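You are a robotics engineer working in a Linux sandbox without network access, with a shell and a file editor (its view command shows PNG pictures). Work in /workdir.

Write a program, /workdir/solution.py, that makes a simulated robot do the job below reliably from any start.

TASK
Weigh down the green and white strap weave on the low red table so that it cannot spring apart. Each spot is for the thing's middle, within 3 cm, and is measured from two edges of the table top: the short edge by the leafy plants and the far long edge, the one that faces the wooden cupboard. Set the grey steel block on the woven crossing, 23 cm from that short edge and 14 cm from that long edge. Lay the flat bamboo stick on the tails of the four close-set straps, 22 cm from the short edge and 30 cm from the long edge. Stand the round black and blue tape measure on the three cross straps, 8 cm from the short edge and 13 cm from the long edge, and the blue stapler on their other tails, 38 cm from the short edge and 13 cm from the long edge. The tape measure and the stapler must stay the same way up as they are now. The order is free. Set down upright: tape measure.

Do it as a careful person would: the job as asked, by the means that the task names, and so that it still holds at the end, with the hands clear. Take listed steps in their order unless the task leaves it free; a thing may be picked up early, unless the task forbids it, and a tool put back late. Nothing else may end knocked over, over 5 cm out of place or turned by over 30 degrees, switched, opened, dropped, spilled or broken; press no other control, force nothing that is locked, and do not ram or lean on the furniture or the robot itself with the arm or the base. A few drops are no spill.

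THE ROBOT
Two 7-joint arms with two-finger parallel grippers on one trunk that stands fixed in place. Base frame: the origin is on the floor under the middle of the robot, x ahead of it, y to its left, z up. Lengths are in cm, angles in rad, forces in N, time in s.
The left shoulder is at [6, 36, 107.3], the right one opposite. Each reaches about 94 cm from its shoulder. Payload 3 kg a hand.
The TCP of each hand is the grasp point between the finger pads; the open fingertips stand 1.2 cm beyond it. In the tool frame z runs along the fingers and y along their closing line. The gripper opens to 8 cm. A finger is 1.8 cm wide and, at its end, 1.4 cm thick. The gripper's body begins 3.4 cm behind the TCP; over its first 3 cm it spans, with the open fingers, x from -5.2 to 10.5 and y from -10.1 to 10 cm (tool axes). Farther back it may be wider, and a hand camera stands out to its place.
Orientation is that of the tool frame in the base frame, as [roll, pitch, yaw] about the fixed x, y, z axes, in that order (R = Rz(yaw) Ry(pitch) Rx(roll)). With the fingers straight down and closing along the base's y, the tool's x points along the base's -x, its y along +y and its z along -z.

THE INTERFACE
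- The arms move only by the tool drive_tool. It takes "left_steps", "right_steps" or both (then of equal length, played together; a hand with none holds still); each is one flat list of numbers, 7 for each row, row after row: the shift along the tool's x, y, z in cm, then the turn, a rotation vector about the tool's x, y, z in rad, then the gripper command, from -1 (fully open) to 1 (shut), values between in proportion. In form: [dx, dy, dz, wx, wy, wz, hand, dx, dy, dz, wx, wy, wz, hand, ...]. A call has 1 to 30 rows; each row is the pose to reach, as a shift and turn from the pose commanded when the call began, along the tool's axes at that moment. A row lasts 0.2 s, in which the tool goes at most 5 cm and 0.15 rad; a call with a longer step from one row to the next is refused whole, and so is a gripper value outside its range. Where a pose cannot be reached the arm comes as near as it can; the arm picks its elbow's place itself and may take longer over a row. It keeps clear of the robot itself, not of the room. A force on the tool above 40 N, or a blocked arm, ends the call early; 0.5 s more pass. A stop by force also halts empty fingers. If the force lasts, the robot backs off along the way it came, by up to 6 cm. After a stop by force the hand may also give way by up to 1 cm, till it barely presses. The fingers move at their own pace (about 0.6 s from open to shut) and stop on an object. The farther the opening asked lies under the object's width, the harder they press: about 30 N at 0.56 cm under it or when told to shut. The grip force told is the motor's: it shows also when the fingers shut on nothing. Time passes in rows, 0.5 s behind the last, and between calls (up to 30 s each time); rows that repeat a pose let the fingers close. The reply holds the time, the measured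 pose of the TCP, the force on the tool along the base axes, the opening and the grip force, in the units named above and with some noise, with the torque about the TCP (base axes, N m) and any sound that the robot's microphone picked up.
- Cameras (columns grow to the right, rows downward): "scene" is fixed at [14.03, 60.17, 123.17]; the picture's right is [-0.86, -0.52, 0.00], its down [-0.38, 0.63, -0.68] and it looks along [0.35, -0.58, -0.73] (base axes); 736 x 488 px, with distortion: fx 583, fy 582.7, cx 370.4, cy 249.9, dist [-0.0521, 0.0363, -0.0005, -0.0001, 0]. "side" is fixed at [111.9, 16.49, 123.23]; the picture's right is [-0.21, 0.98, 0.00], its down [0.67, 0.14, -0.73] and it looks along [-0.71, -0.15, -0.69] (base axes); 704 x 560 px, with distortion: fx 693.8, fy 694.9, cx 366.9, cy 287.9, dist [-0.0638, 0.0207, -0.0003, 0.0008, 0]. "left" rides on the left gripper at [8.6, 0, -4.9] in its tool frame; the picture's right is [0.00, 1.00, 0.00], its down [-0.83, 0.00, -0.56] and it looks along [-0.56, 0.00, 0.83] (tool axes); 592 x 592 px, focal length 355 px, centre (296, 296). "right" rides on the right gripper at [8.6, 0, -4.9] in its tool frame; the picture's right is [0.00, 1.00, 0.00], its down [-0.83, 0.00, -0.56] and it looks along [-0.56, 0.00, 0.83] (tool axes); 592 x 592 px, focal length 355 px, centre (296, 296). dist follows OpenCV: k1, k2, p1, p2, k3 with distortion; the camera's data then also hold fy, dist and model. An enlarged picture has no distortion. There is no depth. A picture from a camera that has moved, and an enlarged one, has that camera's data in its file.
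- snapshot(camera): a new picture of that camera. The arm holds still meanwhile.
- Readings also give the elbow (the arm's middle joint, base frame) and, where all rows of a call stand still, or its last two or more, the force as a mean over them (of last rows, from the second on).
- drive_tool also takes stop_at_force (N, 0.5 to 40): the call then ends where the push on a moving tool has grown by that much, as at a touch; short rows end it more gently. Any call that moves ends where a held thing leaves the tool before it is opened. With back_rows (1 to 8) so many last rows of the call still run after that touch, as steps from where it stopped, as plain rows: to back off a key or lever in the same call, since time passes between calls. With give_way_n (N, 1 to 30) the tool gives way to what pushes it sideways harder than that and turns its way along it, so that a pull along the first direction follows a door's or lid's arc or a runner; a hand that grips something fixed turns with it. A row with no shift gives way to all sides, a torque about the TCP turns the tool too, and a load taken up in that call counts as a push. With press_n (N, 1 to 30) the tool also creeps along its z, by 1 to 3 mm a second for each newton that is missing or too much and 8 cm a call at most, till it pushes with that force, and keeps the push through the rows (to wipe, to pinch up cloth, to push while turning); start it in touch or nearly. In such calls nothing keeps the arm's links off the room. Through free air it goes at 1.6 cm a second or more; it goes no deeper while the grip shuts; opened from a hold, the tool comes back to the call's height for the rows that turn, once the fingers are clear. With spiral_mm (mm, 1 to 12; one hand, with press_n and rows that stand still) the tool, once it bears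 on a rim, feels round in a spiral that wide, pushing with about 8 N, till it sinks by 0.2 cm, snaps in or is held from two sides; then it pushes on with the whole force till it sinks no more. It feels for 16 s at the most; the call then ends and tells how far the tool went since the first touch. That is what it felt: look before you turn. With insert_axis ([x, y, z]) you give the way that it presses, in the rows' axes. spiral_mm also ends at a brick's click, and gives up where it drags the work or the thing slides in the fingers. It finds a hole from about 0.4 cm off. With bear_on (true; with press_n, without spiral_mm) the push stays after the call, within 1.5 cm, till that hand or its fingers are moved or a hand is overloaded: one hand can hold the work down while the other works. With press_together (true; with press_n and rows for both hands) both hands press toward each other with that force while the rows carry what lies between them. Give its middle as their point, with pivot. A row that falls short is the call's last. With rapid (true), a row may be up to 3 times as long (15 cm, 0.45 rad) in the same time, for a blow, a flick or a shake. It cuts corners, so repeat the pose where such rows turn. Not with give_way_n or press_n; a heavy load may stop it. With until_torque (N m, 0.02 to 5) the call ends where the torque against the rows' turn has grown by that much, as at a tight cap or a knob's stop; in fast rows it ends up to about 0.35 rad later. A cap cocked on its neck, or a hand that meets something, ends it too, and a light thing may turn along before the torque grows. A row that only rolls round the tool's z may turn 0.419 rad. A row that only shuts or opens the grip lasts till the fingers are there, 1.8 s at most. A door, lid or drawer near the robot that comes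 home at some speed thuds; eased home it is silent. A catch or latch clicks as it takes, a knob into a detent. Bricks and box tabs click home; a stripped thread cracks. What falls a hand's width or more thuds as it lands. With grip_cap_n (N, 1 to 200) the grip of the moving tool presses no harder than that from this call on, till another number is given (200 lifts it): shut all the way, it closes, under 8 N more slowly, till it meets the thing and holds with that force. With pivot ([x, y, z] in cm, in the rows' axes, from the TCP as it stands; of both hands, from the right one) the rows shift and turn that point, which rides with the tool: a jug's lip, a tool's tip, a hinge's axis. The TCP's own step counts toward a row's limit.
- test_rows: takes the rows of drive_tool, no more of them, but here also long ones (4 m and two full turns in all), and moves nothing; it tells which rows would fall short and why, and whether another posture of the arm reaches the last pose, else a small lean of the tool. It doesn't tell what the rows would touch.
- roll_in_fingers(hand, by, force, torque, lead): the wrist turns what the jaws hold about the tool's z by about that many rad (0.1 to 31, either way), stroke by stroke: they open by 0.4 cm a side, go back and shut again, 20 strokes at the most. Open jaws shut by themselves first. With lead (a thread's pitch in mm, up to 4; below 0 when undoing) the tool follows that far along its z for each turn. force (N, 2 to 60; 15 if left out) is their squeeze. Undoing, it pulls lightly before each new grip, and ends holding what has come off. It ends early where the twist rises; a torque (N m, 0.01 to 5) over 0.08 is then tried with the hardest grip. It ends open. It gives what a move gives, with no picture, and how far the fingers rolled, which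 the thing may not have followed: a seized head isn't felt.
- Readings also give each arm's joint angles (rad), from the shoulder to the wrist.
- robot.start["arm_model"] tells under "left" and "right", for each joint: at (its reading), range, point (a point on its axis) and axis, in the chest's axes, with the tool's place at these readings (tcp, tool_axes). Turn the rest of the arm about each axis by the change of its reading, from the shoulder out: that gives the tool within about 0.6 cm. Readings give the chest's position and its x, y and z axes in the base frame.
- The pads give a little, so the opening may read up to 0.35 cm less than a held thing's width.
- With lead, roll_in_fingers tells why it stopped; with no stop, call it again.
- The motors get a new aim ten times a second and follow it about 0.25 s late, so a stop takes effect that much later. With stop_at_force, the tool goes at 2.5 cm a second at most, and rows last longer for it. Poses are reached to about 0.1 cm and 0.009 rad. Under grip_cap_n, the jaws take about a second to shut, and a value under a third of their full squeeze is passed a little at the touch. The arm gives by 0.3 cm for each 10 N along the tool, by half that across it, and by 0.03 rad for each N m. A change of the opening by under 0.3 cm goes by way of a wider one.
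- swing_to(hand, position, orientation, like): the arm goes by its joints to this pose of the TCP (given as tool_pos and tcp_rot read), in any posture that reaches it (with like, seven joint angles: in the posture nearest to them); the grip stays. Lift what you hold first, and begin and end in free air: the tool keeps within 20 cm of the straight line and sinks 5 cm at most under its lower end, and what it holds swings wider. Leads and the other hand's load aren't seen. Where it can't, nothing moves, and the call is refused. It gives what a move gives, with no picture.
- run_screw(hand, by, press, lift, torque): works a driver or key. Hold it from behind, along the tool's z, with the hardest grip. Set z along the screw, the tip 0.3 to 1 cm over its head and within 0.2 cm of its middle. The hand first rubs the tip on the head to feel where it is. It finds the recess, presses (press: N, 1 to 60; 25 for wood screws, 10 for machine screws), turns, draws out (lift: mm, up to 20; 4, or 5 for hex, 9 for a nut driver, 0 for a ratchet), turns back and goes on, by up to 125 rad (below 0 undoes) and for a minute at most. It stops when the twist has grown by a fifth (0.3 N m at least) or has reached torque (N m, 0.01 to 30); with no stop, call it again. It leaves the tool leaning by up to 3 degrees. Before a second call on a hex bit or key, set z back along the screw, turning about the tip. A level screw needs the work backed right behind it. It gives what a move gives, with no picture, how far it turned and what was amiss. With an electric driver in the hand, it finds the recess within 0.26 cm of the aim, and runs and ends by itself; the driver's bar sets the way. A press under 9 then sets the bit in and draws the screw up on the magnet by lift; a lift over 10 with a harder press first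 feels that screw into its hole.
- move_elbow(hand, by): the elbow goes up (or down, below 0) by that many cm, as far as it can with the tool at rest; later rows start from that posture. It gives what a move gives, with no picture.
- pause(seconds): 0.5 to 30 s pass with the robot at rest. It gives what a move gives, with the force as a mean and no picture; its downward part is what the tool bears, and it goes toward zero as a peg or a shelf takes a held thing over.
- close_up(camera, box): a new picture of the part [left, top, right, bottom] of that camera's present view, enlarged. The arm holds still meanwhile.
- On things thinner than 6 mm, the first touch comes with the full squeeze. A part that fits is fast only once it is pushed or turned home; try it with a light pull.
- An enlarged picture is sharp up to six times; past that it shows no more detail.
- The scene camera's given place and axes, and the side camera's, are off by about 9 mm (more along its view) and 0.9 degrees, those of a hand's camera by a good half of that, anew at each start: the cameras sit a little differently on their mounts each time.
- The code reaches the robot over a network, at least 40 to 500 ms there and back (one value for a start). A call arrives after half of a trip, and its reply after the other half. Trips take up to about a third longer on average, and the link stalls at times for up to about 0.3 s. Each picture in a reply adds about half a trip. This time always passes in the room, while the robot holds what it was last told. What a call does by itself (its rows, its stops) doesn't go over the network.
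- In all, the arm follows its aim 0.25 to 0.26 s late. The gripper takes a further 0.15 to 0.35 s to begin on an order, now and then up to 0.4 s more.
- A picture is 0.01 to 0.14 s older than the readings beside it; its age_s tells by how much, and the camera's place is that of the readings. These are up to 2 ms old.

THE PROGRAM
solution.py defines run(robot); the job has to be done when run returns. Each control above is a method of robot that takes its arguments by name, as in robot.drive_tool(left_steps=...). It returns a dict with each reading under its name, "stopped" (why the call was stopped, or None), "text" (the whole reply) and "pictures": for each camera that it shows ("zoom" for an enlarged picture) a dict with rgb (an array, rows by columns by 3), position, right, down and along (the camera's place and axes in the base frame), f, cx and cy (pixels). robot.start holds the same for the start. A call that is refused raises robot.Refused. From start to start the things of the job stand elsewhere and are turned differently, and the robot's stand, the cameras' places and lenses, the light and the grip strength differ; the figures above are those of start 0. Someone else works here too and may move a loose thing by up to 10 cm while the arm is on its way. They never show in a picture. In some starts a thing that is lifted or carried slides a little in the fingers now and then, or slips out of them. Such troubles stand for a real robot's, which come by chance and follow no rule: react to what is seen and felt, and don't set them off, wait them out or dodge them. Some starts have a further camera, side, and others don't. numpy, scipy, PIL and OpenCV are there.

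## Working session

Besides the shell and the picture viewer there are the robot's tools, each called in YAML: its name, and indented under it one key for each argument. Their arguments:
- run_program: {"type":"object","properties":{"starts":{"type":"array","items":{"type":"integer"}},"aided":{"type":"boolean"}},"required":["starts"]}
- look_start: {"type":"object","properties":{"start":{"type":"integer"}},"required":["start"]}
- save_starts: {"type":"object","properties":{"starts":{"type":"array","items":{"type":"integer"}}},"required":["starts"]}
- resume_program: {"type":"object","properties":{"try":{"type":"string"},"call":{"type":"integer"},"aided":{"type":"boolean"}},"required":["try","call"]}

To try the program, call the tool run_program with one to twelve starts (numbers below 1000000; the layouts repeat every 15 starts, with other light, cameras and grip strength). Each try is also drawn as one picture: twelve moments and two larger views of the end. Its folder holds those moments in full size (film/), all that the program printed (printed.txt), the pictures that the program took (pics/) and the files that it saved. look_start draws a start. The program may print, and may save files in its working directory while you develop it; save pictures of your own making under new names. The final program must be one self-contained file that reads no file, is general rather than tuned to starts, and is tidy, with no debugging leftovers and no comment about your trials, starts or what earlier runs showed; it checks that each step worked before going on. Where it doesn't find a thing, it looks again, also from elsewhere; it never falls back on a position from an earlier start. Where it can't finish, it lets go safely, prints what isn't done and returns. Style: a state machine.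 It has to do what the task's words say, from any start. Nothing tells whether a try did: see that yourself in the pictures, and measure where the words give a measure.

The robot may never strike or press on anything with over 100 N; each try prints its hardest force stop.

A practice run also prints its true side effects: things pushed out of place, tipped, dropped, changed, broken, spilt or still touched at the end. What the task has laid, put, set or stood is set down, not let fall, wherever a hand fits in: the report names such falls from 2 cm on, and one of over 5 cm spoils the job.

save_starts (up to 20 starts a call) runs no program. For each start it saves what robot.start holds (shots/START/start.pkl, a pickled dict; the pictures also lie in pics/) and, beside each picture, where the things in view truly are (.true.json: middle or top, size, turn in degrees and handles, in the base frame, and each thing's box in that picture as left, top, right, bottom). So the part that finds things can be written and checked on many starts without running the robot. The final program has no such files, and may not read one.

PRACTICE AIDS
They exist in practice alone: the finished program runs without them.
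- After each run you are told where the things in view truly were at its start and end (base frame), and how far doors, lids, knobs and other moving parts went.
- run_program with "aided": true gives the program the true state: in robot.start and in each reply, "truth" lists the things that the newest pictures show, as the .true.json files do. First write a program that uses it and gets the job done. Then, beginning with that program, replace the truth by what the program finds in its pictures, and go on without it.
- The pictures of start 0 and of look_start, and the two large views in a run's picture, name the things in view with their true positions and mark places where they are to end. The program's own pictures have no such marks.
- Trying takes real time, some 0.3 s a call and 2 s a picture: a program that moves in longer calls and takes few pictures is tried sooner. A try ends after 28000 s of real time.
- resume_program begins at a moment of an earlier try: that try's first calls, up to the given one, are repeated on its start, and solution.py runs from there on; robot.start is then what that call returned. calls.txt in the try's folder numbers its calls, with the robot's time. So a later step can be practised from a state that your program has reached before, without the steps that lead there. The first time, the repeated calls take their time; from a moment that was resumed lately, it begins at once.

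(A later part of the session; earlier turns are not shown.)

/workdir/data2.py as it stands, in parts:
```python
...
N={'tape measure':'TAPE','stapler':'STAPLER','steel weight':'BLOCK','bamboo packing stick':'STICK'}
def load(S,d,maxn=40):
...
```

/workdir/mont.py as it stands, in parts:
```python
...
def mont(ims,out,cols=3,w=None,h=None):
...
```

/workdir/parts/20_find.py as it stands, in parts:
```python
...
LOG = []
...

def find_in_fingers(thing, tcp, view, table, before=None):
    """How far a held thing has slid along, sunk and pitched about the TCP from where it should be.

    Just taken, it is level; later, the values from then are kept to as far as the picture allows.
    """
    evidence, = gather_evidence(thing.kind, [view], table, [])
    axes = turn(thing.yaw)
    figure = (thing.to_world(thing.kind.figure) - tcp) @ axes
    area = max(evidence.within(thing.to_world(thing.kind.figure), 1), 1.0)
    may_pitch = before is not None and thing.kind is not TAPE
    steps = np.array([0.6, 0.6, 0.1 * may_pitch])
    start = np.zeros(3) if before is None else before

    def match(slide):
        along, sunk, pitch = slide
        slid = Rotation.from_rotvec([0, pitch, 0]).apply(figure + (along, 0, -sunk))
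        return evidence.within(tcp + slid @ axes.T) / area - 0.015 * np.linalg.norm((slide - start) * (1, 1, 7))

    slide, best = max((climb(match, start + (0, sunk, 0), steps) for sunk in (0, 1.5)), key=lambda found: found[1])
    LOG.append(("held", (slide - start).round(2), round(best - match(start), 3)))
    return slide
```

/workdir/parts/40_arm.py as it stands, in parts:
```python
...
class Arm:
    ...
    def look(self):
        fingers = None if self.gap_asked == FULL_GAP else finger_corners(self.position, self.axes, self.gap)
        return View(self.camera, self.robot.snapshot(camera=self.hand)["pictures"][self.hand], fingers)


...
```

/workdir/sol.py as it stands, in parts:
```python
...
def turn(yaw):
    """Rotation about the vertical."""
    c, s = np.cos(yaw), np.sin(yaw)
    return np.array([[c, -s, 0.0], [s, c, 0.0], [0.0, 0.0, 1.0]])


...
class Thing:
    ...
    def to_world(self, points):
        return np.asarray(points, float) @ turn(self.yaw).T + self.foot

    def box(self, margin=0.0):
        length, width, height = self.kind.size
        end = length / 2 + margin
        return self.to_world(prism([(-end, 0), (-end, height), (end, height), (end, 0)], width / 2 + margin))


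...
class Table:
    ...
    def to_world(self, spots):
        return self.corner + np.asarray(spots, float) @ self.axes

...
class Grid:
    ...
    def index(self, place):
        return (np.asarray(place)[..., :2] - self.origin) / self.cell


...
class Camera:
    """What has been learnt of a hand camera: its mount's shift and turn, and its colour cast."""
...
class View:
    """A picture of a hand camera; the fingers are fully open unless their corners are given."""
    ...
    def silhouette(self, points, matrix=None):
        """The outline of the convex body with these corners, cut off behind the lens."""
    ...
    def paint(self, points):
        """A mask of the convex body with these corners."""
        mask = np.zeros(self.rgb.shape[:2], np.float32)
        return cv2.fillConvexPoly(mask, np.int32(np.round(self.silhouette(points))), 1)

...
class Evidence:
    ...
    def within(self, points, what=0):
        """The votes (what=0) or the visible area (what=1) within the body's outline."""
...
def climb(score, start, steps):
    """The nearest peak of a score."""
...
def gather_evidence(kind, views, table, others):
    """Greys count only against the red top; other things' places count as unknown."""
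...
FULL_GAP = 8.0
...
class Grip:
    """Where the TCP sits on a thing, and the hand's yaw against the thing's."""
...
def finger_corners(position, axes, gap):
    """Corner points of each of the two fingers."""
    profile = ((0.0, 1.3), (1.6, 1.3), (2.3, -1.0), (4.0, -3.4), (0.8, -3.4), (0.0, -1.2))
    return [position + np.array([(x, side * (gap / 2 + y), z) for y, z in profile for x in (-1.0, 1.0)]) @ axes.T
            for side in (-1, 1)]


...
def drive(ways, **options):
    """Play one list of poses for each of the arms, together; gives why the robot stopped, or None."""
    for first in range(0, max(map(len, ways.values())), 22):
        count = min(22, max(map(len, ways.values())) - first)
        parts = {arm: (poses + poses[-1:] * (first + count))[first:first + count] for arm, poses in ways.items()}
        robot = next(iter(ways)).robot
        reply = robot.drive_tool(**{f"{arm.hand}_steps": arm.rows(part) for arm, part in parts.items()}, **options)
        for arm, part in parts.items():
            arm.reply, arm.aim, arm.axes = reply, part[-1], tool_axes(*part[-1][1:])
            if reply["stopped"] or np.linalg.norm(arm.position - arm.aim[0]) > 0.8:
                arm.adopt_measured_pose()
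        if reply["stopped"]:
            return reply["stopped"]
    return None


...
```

```bash
cd /workdir && grep -n "PRINT" runs/012_start47/log.txt; awk '/slid in the fingers/{f=NR} {a[NR]=$0} END{for(i=f-14;i<f+32;i++)print a[i]}' runs/012_start47/log.txt | grep -v "LOG ('bare\|test_rows" | cut -c1-260 | sed 's/drive_tool //'
```

```text
173:PRINT The tape measure has slid in the fingers; setting it down to take it afresh.
178:PRINT The tape measure was not felt to meet the table.
372:PRINT Done: the tape measure is 0.1 cm from its spot.
373:PRINT Done: the steel block is 0.1 cm from its spot.
374:PRINT Done: the stapler is 0.0 cm from its spot.
375:PRINT Done: the bamboo stick is 0.1 cm from its spot.
79 r n=7 p=[45.81, 3.73, 60.07] F=[0.9, 0.2, -3.5] gap=3.17 gf=30.5 T=[0.0, 0.03, -0.01] t=124.8    <tape (45.8, 3.6, 59.6) y89.0 t1 >
80 snapshot right
   LOG ('held', ([-0.07, -0.21,  0.  ]), (0.006))
== carry cpu=22.9
81 r n=8 p=[44.38, -8.01, 60.16] F=[-0.6, -0.3, -2.3] gap=3.17 gf=30.6 T=[-0.03, -0.03, 0.03] t=127.4    <tape (44.3, -8.1, 59.6) y46.0 t1 >
82 snapshot right
   LOG ('held', ([-0.21, -0.31,  0.  ]), (0.021))
== carry cpu=23.1
83 r n=8 p=[42.98, -19.8, 60.19] F=[0.1, -0.4, -3.2] gap=3.17 gf=30.3 T=[-0.05, -0.02, 0.0] t=130.0    <tape (42.9, -19.8, 59.7) y4.0 t1 >
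84 snapshot right
   LOG ('held', ([0.02, 0.12, 0.  ]), (0.009))
== carry cpu=23.3
85 r n=8 p=[53.11, -22.15, 60.3] F=[0.4, 0.3, 0.4] gap=2.34 gf=0.0 T=[0.01, 0.02, -0.02] t=132.6    <tape (53.4, -22.2, 55.3) y-1.0 t1 >
86 snapshot right
PRINT The tape measure has slid in the fingers; setting it down to take it afresh.
   LOG ('held', ([0.49, 4.51, 0.  ]), (0.294))
== set_down cpu=23.4
87 r n=1 p=[53.07, -22.24, 60.17] F=[-0.7, 0.5, -0.3] gap=0.0 gf=23.6 T=[-0.01, 0.03, -0.02] t=133.7  stopped in row 1 (right hand): the held thing left the tool; the commanded pose is now the measured one 
88 r n=1 p=[53.13, -22.14, 60.31] F=[0.0, 0.0, 0.3] gap=0.0 gf=23.8 T=[0.01, -0.02, -0.02] t=134.6   
PRINT The tape measure was not felt to meet the table.
== recover cpu=23.4
89 r n=2 p=[53.03, -22.21, 63.01] F=[0.6, 0.3, -0.2] gap=0.0 gf=23.4 T=[0.0, 0.0, 0.01] t=135.6   
90 r n=4 p=[53.1, -22.16, 66.94] F=[0.3, -0.9, -0.6] gap=7.95 gf=0.0 T=[-0.02, 0.04, 0.0] t=137.0   
== find cpu=23.4
91 l n=15 p=[57.59, 24.22, 85.85] F=[0.6, -0.3, 0.1] gap=8.02 gf=0.0 r n=15 p=[57.79, -23.96, 85.9] F=[0.6, 0.7, 0.1] gap=7.95 gf=0.1 t=141.4   
92 snapshot left
93 snapshot right
   LOG ('stapler', ([60. , 24.8]), (0.92), (1.71), (2.0))
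   LOG ('tape measure', ([ 53.5, -22.1]), (0.83), (1.74), (1.8))
   LOG ('tape measure', ([ 53.5, -22.1]), (0.83), (1.71), (1.8))
   LOG ('steel block', ([57.8, 11.1]), (0.98), (1.51), (2.0))
   LOG ('steel block', ([66.1, -5.1]), (0.51), (0.62), (2.0))
   LOG ('steel block', ([65.8, -8. ]), (0.52), (0.57), (2.0))
   LOG ('bamboo stick', ([51.2, -9.1]), (0.99), (1.78), (2.0))
   LOG ('bamboo stick', ([51.2, -9.3]), (1.0), (1.78), (2.0))
   things stapler:[60.  24.8],178,miss 20.4; tape measure:[ 53.5 -22.1],-3,miss 14.4; steel block:[57.8 11.1],90,miss 21.8; bamboo stick:[51.2 -9.3],90,miss 0.1; h=51.93
== plan cpu=27.2
   move tape measure right Grip(along=np.float64(0.0), height=4.0, twist=0.0) [ 53.54 -22.08  51.93] -> [ 67.8 -23.6  51.9] yaw 359 cost 0.24
== approach cpu=27.4
94 l n=6 p=[38.86, 36.09, 88.62] F=[-0.2, 0.4, -1.1] gap=8.02 gf=0.0 T=[-0.01, 0.0, 0.02] t=147.5   
97 r n=14 p=[53.59, -22.05, 62.96] F=[-0.1, 0.0, -0.1] gap=7.95 gf=0.0 T=[0.01, 0.02, -0.07] t=151.1   
98 snapshot right
99 snapshot left
   LOG ('tape measure', ([ 53.5, -22.3]), (0.97), (1.64), (1.0))
```

```bash
cd /workdir && cat data2.py mont.py && cat > hd.py <<'E'
# collect in-hand pictures with truth into one pickle
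import os,sys,glob,pickle,re,numpy as np,sol as S,data2
def collect(d):
    tb,first=data2.load(S,d,8); cams={c:v.camera for n,c,v,T in first}
    sh={n:(c,r) for c,r,n in pickle.load(open(d+'/shots.pkl','rb'))}
    st=None; out=[]; new=True
    for l in open(d+'/log.txt'):
        if l.startswith('=='):
            st=l.split()[1]
            if st in('grasp','approach'): new=True
            continue
        if l.startswith('   move'):
            kind=next(k for k in S.KINDS if k.name in l); g=re.search(r'along=(?:np.float64\()?([-0-9.e]+)\)?, height=([0-9.]+), twist=([0-9.]+)',l); grip=tuple(map(float,g.groups()))
        m=re.search(r'p=\[([^\]]*)\].*?gap=([0-9.]+)',l)
        if m: p=np.array(eval(m.group(1))); gap=float(m.group(2))
        if st in('carry','grasp') and ' snapshot ' in l:
            n=int(l.split()[0]); c,r=sh[n]; pic=r['pictures'][c]
            ca=np.array([pic['right'],pic['down'],pic['along']]); ta=np.array([[0,1,0],[-.8265,0,-.563],[-.563,0,.8265]]); axes=ca.T@ta
            yaw=np.arctan2(-axes[0,1],axes[1,1])
            t=[t for t in r['truth'] if t['name'] in data2.N and getattr(S,data2.N[t['name']]) is kind]
            tr=(np.array(t[0]['centre'])-p)@S.turn(yaw-grip[2]) if t else np.full(3,np.nan)
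            if new: out.append(dict(d=d,kind=kind.name,grip=grip,mount=cams[c].mount,whites=cams[c].whites,table=(tb.corner,tb.axes,tb.size),shots=[])); new=False
            out[-1]['shots'].append(dict(n=n,pic=pic,p=p,axes=axes,yaw=yaw,gap=gap,tr=tr,tilt=t[0].get('tilt') if t else None))
    return out
def get(pats):
    os.makedirs('cache',exist_ok=True); out=[]
    for d in [x for a in pats for x in sorted(glob.glob(a))]:
        f='cache/'+os.path.basename(d)+'_held.pkl'
        if not os.path.exists(f): pickle.dump(collect(d),open(f,'wb'))
        out+=pickle.load(open(f,'rb'))
    return out
def build(h,s):
    kind=next(k for k in S.KINDS if k.name==h['kind']); grip=S.Grip(*h['grip']); cam=S.Camera(h['mount'],list(h['whites']))
    v=S.View(cam,s['pic'],S.finger_corners(s['p'],s['axes'],s['gap']))
    th=S.Thing(kind,s['p']-S.turn(s['yaw']-grip.twist)@[grip.along,0,grip.height],s['yaw']-grip.twist)
    return th,v,S.Table(*h['table']),grip
E
python3 - <<'E'
import hd,sol as S,numpy as np,cv2
from mont import mont
H=hd.get(['runs/010*','runs/011*','runs/012*'])
print(len(H))
ims=[]
def show(h):
    for s in h['shots'][:2]:
        th,v,tb,g=hd.build(h,s); o=v.rgb[...,::-1].copy(); o[v.open_sight<.5]//=2
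        cv2.polylines(o,[np.int32(v.silhouette(th.to_world(th.kind.figure)))],True,(0,255,255),1); ims.append(o)
a=[h for h in H if h['d'].endswith('42')]; b=[h for h in H if h['d'].endswith('51')]
show(a[3]); show(a[9]); show(b[2]); show(b[3])
mont(ims,'my/a.png',4,400,400)
E
```

```text
import pickle,glob,numpy as np,os
N={'tape measure':'TAPE','stapler':'STAPLER','steel weight':'BLOCK','bamboo packing stick':'STICK'}
def load(S,d,maxn=40):
    sh=pickle.load(open(d+'/shots.pkl','rb'))[:maxn]; cams={h:S.Camera() for h in S.HANDS}
    views=[S.View(cams[c],r['pictures'][c]) for c,r,_ in sh]
    cf=d+'/cal.pkl'
    if not os.path.exists(cf):
        h=S.calibrate(views[:6]); tb=S.find_table(views[2:6],h)
        pickle.dump((h,{k:c.mount for k,c in cams.items()},tb.corner,tb.axes,tb.size),open(cf,'wb'))
    h,m,*t=pickle.load(open(cf,'rb'))
    for k in m: cams[k].mount=m[k]
    tb=S.Table(*t); T={}; out=[]
    for (c,r,n),v in zip(sh,views):
        T=dict(T); T.update({t['name']:t for t in r.get('truth') or [] if t['name'] in N})
        out.append((n if isinstance(n,int) else 0 if n is not None else None,c,v,{getattr(S,N[k]):S.Thing(getattr(S,N[k]),np.array([*t['centre'][:2],h]),np.radians(t['yaw'])) for k,t in T.items()}))
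    return tb,out
import cv2,sys,numpy as np
def mont(ims,out,cols=3,w=None,h=None):
    w=w or max(i.shape[1] for i in ims); h=h or max(i.shape[0] for i in ims)
    o=[]
    for i in ims:
        s=min(w/i.shape[1],h/i.shape[0]); 
        if s<1: i=cv2.resize(i,None,fx=s,fy=s,interpolation=cv2.INTER_AREA)
        c=np.zeros((h,w,3),np.uint8); c[:i.shape[0],:i.shape[1]]=i[:h,:w]; o.append(c)
    while len(o)%cols: o.append(o[0]*0)
    cv2.imwrite(out,np.vstack([np.hstack(o[i:i+cols]) for i in range(0,len(o),cols)]))
if __name__=='__main__':
    mont([cv2.imread(f) for f in sys.argv[4:]],sys.argv[1],int(sys.argv[2]),int(sys.argv[3]) or None,int(sys.argv[3]) or None)
108
```

View /workdir/my/a.png

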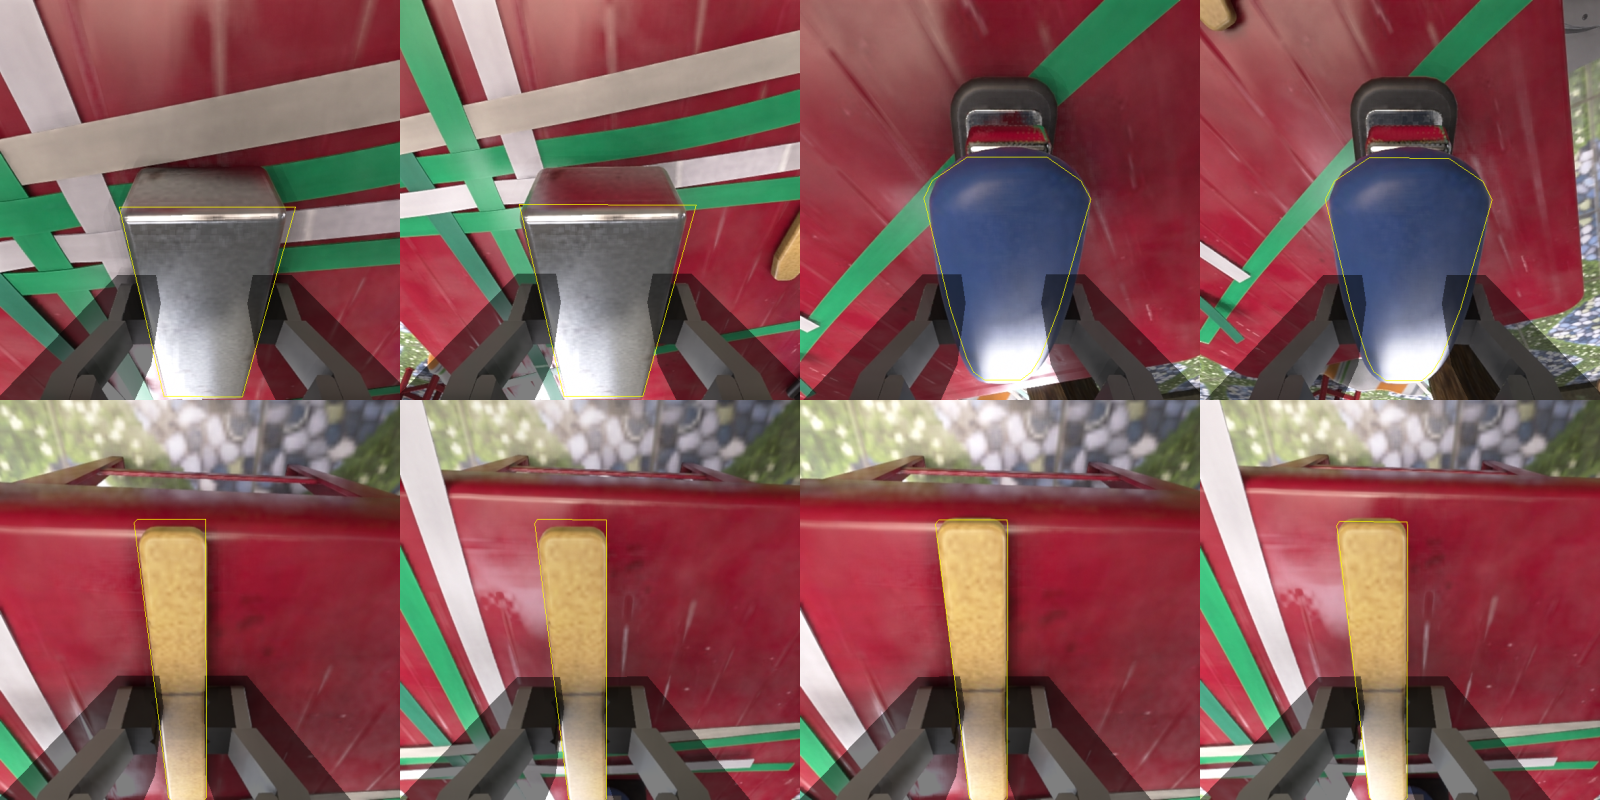

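```bash
cd /workdir && cat > t_edge.py <<'E'
import hd,sol as S,numpy as np,cv2,sys
H=hd.get(['runs/010*','runs/011*','runs/012*'])
def edges(v):
    g=cv2.GaussianBlur(v.rgb.astype(np.float32),(0,0),1.5)
    dx,dy=cv2.Sobel(g,-1,1,0)/8,cv2.Sobel(g,-1,0,1)/8
    z=((dx+1j*dy)**2).sum(-1)
    return z/(np.abs(z)+9)
def kept(th,v0,v1,grow):
    m=cv2.dilate(v0.paint(th.box() if th.kind is S.STAPLER and 0 else th.to_world(th.kind.figure)),np.ones((grow,grow)))*cv2.erode(v0.open_sight,np.ones((7,7)))
    a,b=edges(v0),edges(v1)
    return (m*(a*b.conj()).real).sum()/(m*np.abs(a)**2).sum()
res={}
for h in H:
    th,v0,tb,g=hd.build(h,h['shots'][0]); 
    for s in h['shots'][1:]:
        t1,v,_,_=hd.build(h,s); u=s['tr']-h['shots'][0]['tr']
        res.setdefault(h['kind'],[]).append((kept(th,v0,v,5),kept(th,v0,v,13),u[0],-u[2],h['d'][-11:],s['n']))
for k,r in res.items():
    still=[x for x in r if abs(x[2])<.25 and abs(x[3])<.2]; print(k,len(still),'still: pct',np.percentile([x[0] for x in still],[0,5,25,50]).round(2),np.percentile([x[1] for x in still],[0,5,25,50]).round(2))
    print('  moved',' '.join(f'({x[2]:.1f},{x[3]:.1f}):{x[0]:.2f}/{x[1]:.2f}' for x in r if x not in still))
E
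python3 t_edge.py
```

```text
tape measure 92 still: pct [0.38 0.47 0.63 0.79] [0.4  0.52 0.64 0.76]
  moved (0.0,1.0):0.43/0.53 (-0.6,2.4):0.41/0.43 (0.1,0.7):0.48/0.37 (0.1,0.2):0.95/0.87 (0.1,0.2):1.01/0.87 (0.1,0.2):1.19/1.03 (-0.1,1.0):0.27/0.25 (-0.7,2.2):0.21/0.21 (-0.1,0.5):0.32/0.28 (0.0,2.0):0.39/0.46 (0.4,4.5):0.02/0.14
steel block 99 still: pct [0.31 0.43 0.57 0.7 ] [0.31 0.43 0.57 0.69]
  moved (0.0,1.0):0.03/0.04 (0.5,1.1):0.00/0.00 (-0.1,0.7):0.12/0.14 (-0.0,0.9):-0.02/-0.02 (0.5,0.9):-0.00/-0.00 (0.0,0.5):0.13/0.13
stapler 99 still: pct [0.21 0.32 0.64 0.77] [0.27 0.34 0.67 0.76]
  moved (0.1,1.0):0.20/0.19 (1.1,0.5):0.14/0.17 (0.0,0.8):0.29/0.37 (0.0,0.9):0.18/0.19 (-1.0,0.5):0.38/0.33 (0.0,0.8):0.16/0.17
bamboo stick 59 still: pct [0.52 0.72 0.82 0.86] [0.48 0.69 0.78 0.83]
  moved (1.5,-0.0):0.36/0.34 (0.1,0.3):0.33/0.33 (1.4,0.2):0.48/0.45 (-0.1,0.3):0.29/0.34 (0.3,0.1):0.40/0.39 (0.4,0.1):0.42/0.41
```

```bash
cd /workdir && cat > t_edge.py <<'E'
import hd,sol as S,numpy as np,cv2,sys
H=hd.get(['runs/010*','runs/011*','runs/012*'])
def like(k,v): return sum(v.colours[n] for n in k.colours)
def bare(v): return v.colours['red']+v.colours['green']
res={}
for h in H:
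    th,v0,tb,g=hd.build(h,h['shots'][0]); k=th.kind
    m=cv2.erode(v0.paint(th.to_world(k.figure))*v0.open_sight*(like(k,v0)>.7),np.ones((5,5)))
    for s in h['shots'][1:]:
        t1,v,_,_=hd.build(h,s); u=s['tr']-h['shots'][0]['tr']
        res.setdefault(h['kind'],[]).append((100*(m*(like(k,v)<.3)).sum()/m.sum(),100*(m*(bare(v)>.7)).sum()/m.sum(),u[0],-u[2],h['d'][-11:],s['n']))
for k,r in res.items():
    still=[x for x in r if abs(x[2])<.25 and abs(x[3])<.2]; print(k,len(still),'still: pct',np.percentile([x[0] for x in still],[50,75,95,100]).round(1),np.percentile([x[1] for x in still],[50,75,95,100]).round(1), max(still)[-2:])
    print('  moved',' '.join(f'({x[2]:.1f},{x[3]:.1f}):{x[0]:.1f}/{x[1]:.1f}' for x in r if x not in still))
E
python3 t_edge.py
```

```text
tape measure 92 still: pct [0.  0.  0.  0.4] [0.  0.  0.  0.1] ('012_start51', 216)
  moved (0.0,1.0):0.0/0.0 (-0.6,2.4):14.0/14.0 (0.1,0.7):1.1/1.1 (0.1,0.2):0.0/0.0 (0.1,0.2):0.0/0.0 (0.1,0.2):0.0/0.0 (-0.1,1.0):2.4/2.4 (-0.7,2.2):8.5/8.5 (-0.1,0.5):3.2/3.2 (0.0,2.0):2.2/2.2 (0.4,4.5):22.7/22.7
steel block 99 still: pct [0.  0.1 2.5 8.1] [0.  0.1 2.5 8.1] ('010_start15', 84)
  moved (0.0,1.0):15.2/15.2 (0.5,1.1):15.2/15.2 (-0.1,0.7):10.0/10.0 (-0.0,0.9):16.7/16.7 (0.5,0.9):15.1/15.1 (0.0,0.5):10.3/10.3
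stapler 99 still: pct [ 0.   0.6  3.3 14.3] [0.  0.  0.2 0.9] ('010_start18', 127)
  moved (0.1,1.0):7.4/6.0 (1.1,0.5):5.3/4.5 (0.0,0.8):9.7/1.2 (0.0,0.9):10.9/4.5 (-1.0,0.5):9.5/6.1 (0.0,0.8):12.1/0.0
bamboo stick 59 still: pct [0.  0.  1.5 2.1] [0.  0.  0.  1.1] ('012_start47', 26)
  moved (1.5,-0.0):1.1/0.0 (0.1,0.3):3.5/0.1 (1.4,0.2):1.4/1.3 (-0.1,0.3):2.7/2.7 (0.3,0.1):0.3/0.0 (0.4,0.1):0.2/0.0
```

```bash
cd /workdir && cat > t_edge.py <<'E'
import hd,sol as S,numpy as np,cv2,sys
from scipy.spatial.transform import Rotation
from multiprocessing import Pool
H=hd.get(['runs/010*','runs/011*','runs/012*'])
def like(k,v): return sum(v.colours[n] for n in k.colours)
def fit(thing,tcp,view,table,start,hold,pitch):
    evidence, = S.gather_evidence(thing.kind, [view], table, [])
    axes = S.turn(thing.yaw)
    figure = (thing.to_world(thing.kind.figure) - tcp) @ axes
    area = max(evidence.within(thing.to_world(thing.kind.figure), 1), 1.0)
    steps = np.array([0.6, 0.6, 0.1 * (pitch and thing.kind is not S.TAPE)])
    def match(slide):
        along, sunk, pitch = slide
        slid = Rotation.from_rotvec([0, pitch, 0]).apply(figure + (along, 0, -sunk))
        return evidence.within(tcp + slid @ axes.T) / area - hold * np.linalg.norm((slide - start) * (1, 1, 7))
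    return max((S.climb(match, start + (0, sunk, 0), steps) for sunk in (0, 1.5)), key=lambda found: found[1])[0]
def one(h):
    out=[]
    th,v0,tb,g=hd.build(h,h['shots'][0]); k=th.kind
    m=cv2.erode(v0.paint(th.to_world(k.figure))*v0.open_sight*(like(k,v0)>.7),np.ones((5,5)))
    for s in h['shots'][1:]:
        t1,v,_,_=hd.build(h,s); u=s['tr']-h['shots'][0]['tr']
        e=[]
        for hold in (.015,.04):
            x=fit(t1,s['p'],v,tb,np.zeros(3),hold,True); e.append(x[1]+(k.size[0]/2+abs(g.along))*abs(np.sin(x[2])))
        out.append((k.name,100*(m*(like(k,v)<.3)).sum()/m.sum(),*e,u[0],-u[2],h['d'][-7:],s['n']))
    return out
R=sum(Pool(4).map(one,H),[])
for k in S.KINDS:
    r=[x[1:] for x in R if x[0]==k.name]
    still=[x for x in r if abs(x[3])<.25 and abs(x[4])<.2]; print(k.name,len(still),'still, gated:',' '.join(f'{x[0]:.1f}%:{x[1]:.1f}/{x[2]:.1f}' for x in still if x[0]>1))
    print('  still ungated max',max(x[1] for x in still).round(1),max(x[2] for x in still).round(1))
    print('  moved',' '.join(f'({x[3]:.1f},{x[4]:.1f}):{x[0]:.1f}%:{x[1]:.1f}/{x[2]:.1f}' for x in r if x not in still))
E
nproc; python3 t_edge.py
```

```text
2
tape measure 92 still, gated: 
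  still ungated max 0.6 0.1
  moved (0.0,1.0):0.0%:0.1/0.1 (-0.6,2.4):14.0%:1.7/1.7 (0.1,0.7):1.1%:-0.5/-0.2 (0.1,0.2):0.0%:-0.4/-0.1 (0.1,0.2):0.0%:-0.6/-0.3 (0.1,0.2):0.0%:-0.6/-0.1 (-0.1,1.0):2.4%:0.3/0.1 (-0.7,2.2):8.5%:1.6/1.4 (-0.1,0.5):3.2%:-0.7/-0.7 (0.0,2.0):2.2%:0.6/0.4 (0.4,4.5):22.7%:3.5/3.3
steel block 99 still, gated: 4.3%:0.2/0.1 8.1%:0.1/0.2 4.1%:0.3/0.2 3.6%:-0.0/0.1 1.0%:0.2/0.3 1.2%:0.3/0.1 1.4%:0.3/0.4 2.4%:0.2/0.1 4.6%:0.1/0.2
  still ungated max 0.9 0.8
  moved (0.0,1.0):15.2%:1.2/1.2 (0.5,1.1):15.2%:1.3/1.3 (-0.1,0.7):10.0%:1.0/0.9 (-0.0,0.9):16.7%:1.3/1.3 (0.5,0.9):15.1%:1.3/1.3 (0.0,0.5):10.3%:1.0/1.0
stapler 99 still, gated: 1.6%:0.1/-0.1 2.4%:0.0/-0.1 14.3%:0.3/0.2 6.2%:-0.1/-0.1 2.3%:0.7/0.2 3.2%:0.7/0.5 3.5%:0.5/-0.1 1.4%:-0.1/-0.1 1.3%:0.2/0.1 1.8%:-0.3/-0.2 2.2%:-0.2/-0.2 6.1%:0.2/0.1 6.6%:0.0/0.0 1.5%:0.1/-0.1 1.8%:-0.1/-0.1
  still ungated max 2.3 1.6
  moved (0.1,1.0):7.4%:0.9/0.9 (1.1,0.5):5.3%:0.3/0.2 (0.0,0.8):9.7%:0.9/0.8 (0.0,0.9):10.9%:1.0/0.9 (-1.0,0.5):9.5%:0.7/0.7 (0.0,0.8):12.1%:1.1/1.0
bamboo stick 59 still, gated: 1.5%:0.9/0.8 2.1%:0.2/0.3 1.3%:2.4/2.3 1.0%:3.6/2.5 1.5%:2.7/2.5 1.3%:2.9/2.6 1.2%:2.7/0.7 1.1%:2.7/0.3 1.7%:3.2/2.3
  still ungated max 3.6 2.6
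  moved (1.5,-0.0):1.1%:0.2/0.5 (0.1,0.3):3.5%:0.7/0.6 (1.4,0.2):1.4%:0.4/0.4 (-0.1,0.3):2.7%:0.5/0.6 (0.3,0.1):0.3%:0.2/0.3 (0.4,0.1):0.2%:0.2/0.4
```

```bash
cd /workdir && cat > t_edge.py <<'E'
import hd,sol as S,numpy as np,cv2,sys
from scipy.spatial.transform import Rotation
from multiprocessing import Pool
H=hd.get(['runs/010*','runs/011*','runs/012*'])
def like(k,v): return sum(v.colours[n] for n in k.colours)
def fit(thing,tcp,view,table,before=None):
    evidence, = S.gather_evidence(thing.kind, [view], table, [])
    axes = S.turn(thing.yaw)
    figure = (thing.to_world(thing.kind.figure) - tcp) @ axes
    area = max(evidence.within(thing.to_world(thing.kind.figure), 1), 1.0)
    first=before is None
    start=np.zeros(4) if first else before
    steps = np.array([0.4, 0.15*first, 0.6, 0.1 * (not first and thing.kind is not S.TAPE)])
    def match(slide):
        along, aside, sunk, pitch = slide
        slid = Rotation.from_rotvec([0, pitch, 0]).apply(figure + (along, aside, -sunk))
        d=(slide - start) * (1, 1, 1, 7)
        return evidence.within(tcp + slid @ axes.T) / area - 0.025 * np.linalg.norm(d) - first*.15*np.sum(np.maximum(np.abs(d)-(.4,.3,.6,0),0))
    return max((S.climb(match, start + (0,0, sunk, 0), steps) for sunk in (0, 1.5)), key=lambda found: found[1])[0]
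def lg(v): return np.log(cv2.GaussianBlur(v.rgb,(0,0),2)+20.)
def one(h):
    out=[]
    th,v0,tb,g=hd.build(h,h['shots'][0]); k=th.kind
    m=cv2.erode(v0.paint(th.to_world(k.figure))*v0.open_sight*(like(k,v0)>.7),np.ones((5,5)))
    ref=fit(th,h['shots'][0]['p'],v0,tb)
    for s in h['shots'][1:]:
        t1,v,_,_=hd.build(h,s); u=s['tr']-h['shots'][0]['tr']
        x=fit(t1,s['p'],v,tb,ref)-ref; e=x[2]+(k.size[0]/2+abs(g.along))*abs(np.sin(x[3]))
        d=lg(v)-lg(v0); ch=np.ptp(d,axis=-1)
        out.append((k.name,100*(m*(like(k,v)<.3)).sum()/m.sum(),100*(m*(ch>.22)).sum()/m.sum(),e,u[0],-u[2],h['d'][-7:],s['n']))
    return out
R=sum(Pool(2).map(one,H),[])
for k in S.KINDS:
    r=[x[1:] for x in R if x[0]==k.name]
    still=[x for x in r if abs(x[3])<.25 and abs(x[4])<.2]; print(k.name,len(still),'still, sag>.6:',' '.join(f'{x[0]:.1f}/{x[1]:.1f}%:{x[2]:.1f}' for x in still if x[2]>.6))
    print('  still chroma pct',np.percentile([x[1] for x in still],[50,75,90,100]).round(1))
    print('  moved',' '.join(f'({x[3]:.1f},{x[4]:.1f}):{x[0]:.1f}/{x[1]:.1f}%:{x[2]:.1f}' for x in r if x not in still))
E
python3 t_edge.py
```

```text
tape measure 92 still, sag>.6: 
  still chroma pct [0.  0.  0.1 6. ]
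  moved (0.0,1.0):0.0/0.5%:0.0 (-0.6,2.4):14.0/19.8%:1.9 (0.1,0.7):1.1/2.0%:-0.2 (0.1,0.2):0.0/0.0%:-0.4 (0.1,0.2):0.0/0.0%:-0.2 (0.1,0.2):0.0/0.0%:-0.2 (-0.1,1.0):2.4/6.7%:0.1 (-0.7,2.2):8.5/15.3%:1.8 (-0.1,0.5):3.2/5.9%:-0.4 (0.0,2.0):2.2/17.4%:0.6 (0.4,4.5):22.7/30.7%:3.5
steel block 99 still, sag>.6: 0.0/0.0%:0.6
  still chroma pct [0.  0.2 0.9 8.9]
  moved (0.0,1.0):15.2/16.2%:1.1 (0.5,1.1):15.2/16.1%:1.2 (-0.1,0.7):10.0/10.7%:0.8 (-0.0,0.9):16.7/17.7%:1.1 (0.5,0.9):15.1/16.1%:1.1 (0.0,0.5):10.3/10.7%:0.7
stapler 99 still, sag>.6: 0.0/0.0%:2.1 0.0/0.0%:1.9 0.0/0.0%:1.8 0.0/0.0%:1.7 0.0/0.0%:1.7
  still chroma pct [ 0.9  5.8 14.7 22.7]
  moved (0.1,1.0):7.4/10.5%:1.1 (1.1,0.5):5.3/9.5%:0.4 (0.0,0.8):9.7/13.2%:1.0 (0.0,0.9):10.9/13.0%:0.9 (-1.0,0.5):9.5/11.2%:0.6 (0.0,0.8):12.1/17.0%:1.0
bamboo stick 59 still, sag>.6: 0.0/0.0%:0.6 1.5/1.7%:1.0 0.0/0.0%:0.6 0.1/0.0%:0.7 1.3/0.0%:2.7 1.0/0.0%:3.4 1.5/0.1%:2.3 1.3/0.0%:1.8 1.2/0.0%:1.4 1.1/0.0%:1.7 1.7/0.0%:2.0
  still chroma pct [0.  0.  0.  1.7]
  moved (1.5,-0.0):1.1/0.5%:0.1 (0.1,0.3):3.5/3.1%:0.3 (1.4,0.2):1.4/1.3%:0.2 (-0.1,0.3):2.7/2.7%:0.5 (0.3,0.1):0.3/0.4%:0.2 (0.4,0.1):0.2/0.2%:0.5
```

```bash
cd /workdir && cat > t_edge.py <<'E'
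import hd,sol as S,numpy as np,cv2,sys
from scipy.spatial.transform import Rotation
from multiprocessing import Pool
H=hd.get(['runs/010*','runs/011*','runs/012*'])
def like(k,v): return sum(v.colours[n] for n in k.colours)
def lg(v): return np.log(cv2.GaussianBlur(v.rgb,(0,0),2)+20.)
def one(h):
    out=[]
    th,v0,tb,g=hd.build(h,h['shots'][0]); k=th.kind; p=h['shots'][0]['p']
    m=cv2.erode(v0.paint(th.to_world(k.figure))*v0.open_sight*(like(k,v0)>.7),np.ones((5,5)))
    ax=S.turn(th.yaw); fig=(th.to_world(k.figure)-p)@ax
    geo=[100*(m*(1-v0.paint(p+Rotation.from_rotvec([0,pt,0]).apply(fig-(0,0,su))@ax.T))).sum()/m.sum() for su,pt in ((1,0),(2,0),(0,.1),(0,-.1),(0,.2),(0,-.2))]
    for s in h['shots'][1:]:
        t1,v,_,_=hd.build(h,s); u=s['tr']-h['shots'][0]['tr']
        d=lg(v)-lg(v0); ch=np.ptp(d,axis=-1)>.22
        ch2=ch&(v.colours['pale']<.3)&(v.colours['blue']+v0.colours['blue']*0<.5)
        out.append((k.name,100*(m*ch).sum()/m.sum(),100*(m*ch2).sum()/m.sum(),geo,u[0],-u[2],h['d'][-11:],s['n']))
    return out
R=sum(Pool(2).map(one,H),[])
for k in S.KINDS:
    r=[x[1:] for x in R if x[0]==k.name]
    still=[x for x in r if abs(x[3])<.25 and abs(x[4])<.2]; print(k.name,len(still),'geo sunk1,2 pitch+-.1,+-.2',np.median([x[2] for x in r],0).round(0))
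    print('  still',[(round(x[1],1),x[5],x[6]) for x in sorted(still,key=lambda x:-x[1])[:5]])
    print('  moved',' '.join(f'({x[3]:.1f},{x[4]:.1f}):{x[1]:.1f}' for x in r if not any(x is y for y in still)))
E
python3 t_edge.py | sed 's/np.float64//g'
```

```text
tape measure 92 geo sunk1,2 pitch+-.1,+-.2 [14. 28.  0.  0.  0.  2.]
  still [(np.float32(1.5), '012_start51', 54), (np.float32(0.4), '012_start51', 214), (np.float32(0.3), '012_start51', 216), (np.float32(0.3), '011_start21', 51), (np.float32(0.2), '012_start43', 26)]
  moved (0.0,1.0):0.2 (-0.6,2.4):16.0 (0.1,0.7):1.4 (0.1,0.2):0.0 (0.1,0.2):0.0 (0.1,0.2):0.0 (-0.1,1.0):2.8 (-0.7,2.2):9.8 (-0.1,0.5):4.1 (0.0,2.0):12.3 (0.4,4.5):25.4
steel block 99 geo sunk1,2 pitch+-.1,+-.2 [15. 32. 13.  6. 31. 11.]
  still [(np.float32(8.9), '010_start15', 84), (np.float32(5.6), '010_start15', 86), (np.float32(5.6), '010_start15', 88), (np.float32(5.1), '010_start15', 82), (np.float32(4.5), '012_start42', 184)]
  moved (0.0,1.0):16.2 (0.5,1.1):16.1 (-0.1,0.7):10.6 (-0.0,0.9):17.7 (0.5,0.9):16.1 (0.0,0.5):10.7
stapler 99 geo sunk1,2 pitch+-.1,+-.2 [10. 24.  2.  2.  5.  9.]
  still [(np.float32(2.7), '011_start20', 60), (np.float32(2.6), '011_start20', 58), (np.float32(2.4), '012_start41', 56), (np.float32(2.2), '012_start41', 54), (np.float32(1.9), '012_start50', 60)]
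  moved (0.1,1.0):7.4 (1.1,0.5):5.4 (0.0,0.8):7.1 (0.0,0.9):8.0 (-1.0,0.5):8.2 (0.0,0.8):7.8
bamboo stick 59 geo sunk1,2 pitch+-.1,+-.2 [ 8. 21.  3.  2. 10.  6.]
  still [(np.float32(1.7), '011_start21', 79), (np.float32(0.1), '012_start51', 132), (np.float32(0.0), '012_start51', 188), (np.float32(0.0), '012_start51', 80), (np.float32(0.0), '012_start51', 106)]
  moved (1.5,-0.0):0.3 (0.1,0.3):2.4 (1.4,0.2):1.3 (-0.1,0.3):2.7 (0.3,0.1):0.4 (0.4,0.1):0.2
```

```bash
cd /workdir && python3 - <<'E'
import pickle
sh=pickle.load(open('runs/012_start47/shots.pkl','rb'))
r=[r for c,r,n in sh if n==86][0]; print([k for k in r], r['right_finger_gap'] if 'right_finger_gap' in r else None)
p='parts/20_find.py'; s=open(p).read()
i=s.index('def find_in_fingers')
s=s[:i]+'''def has_slid(thing, before, now):
    """Whether the hand's camera now sees something else where it saw the thing in its fingers."""
    likeness = sum(before.colours[name] for name in thing.kind.colours)
    body = before.paint(thing.to_world(thing.kind.figure)) * before.open_sight * (likeness > 0.7)
    body = cv2.erode(body, np.ones((5, 5), np.uint8))
    earlier, later = (np.log(cv2.GaussianBlur(view.rgb, (0, 0), 2) + 20.0) for view in (before, now))
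    maybe_gleam = (now.colours["pale"] > 0.3) | (now.colours["blue"] > 0.5)
    other_hue = (np.ptp(later - earlier, axis=-1) > 0.22) & ~maybe_gleam
    LOG.append(("held", round(float(100 * (body * other_hue).sum() / body.sum()), 1)))
    return (body * other_hue).sum() > 0.06 * body.sum()
'''
open(p,'w').write(s)

p='parts/40_arm.py'; s=open(p).read()
s=s.replace('''        fingers = None if self.gap_asked == FULL_GAP else finger_corners(self.position, self.axes, self.gap)
        return View(self.camera, self.robot.snapshot(camera=self.hand)["pictures"][self.hand], fingers)
''','''        self.reply = self.robot.snapshot(camera=self.hand)
        fingers = None if self.gap_asked == FULL_GAP else finger_corners(self.position, self.axes, self.gap)
        return View(self.camera, self.reply["pictures"][self.hand], fingers)
''')
open(p,'w').write(s)
E
```

```text
['stopped', 'text', 'taken', 'truth', 'pictures'] None
```

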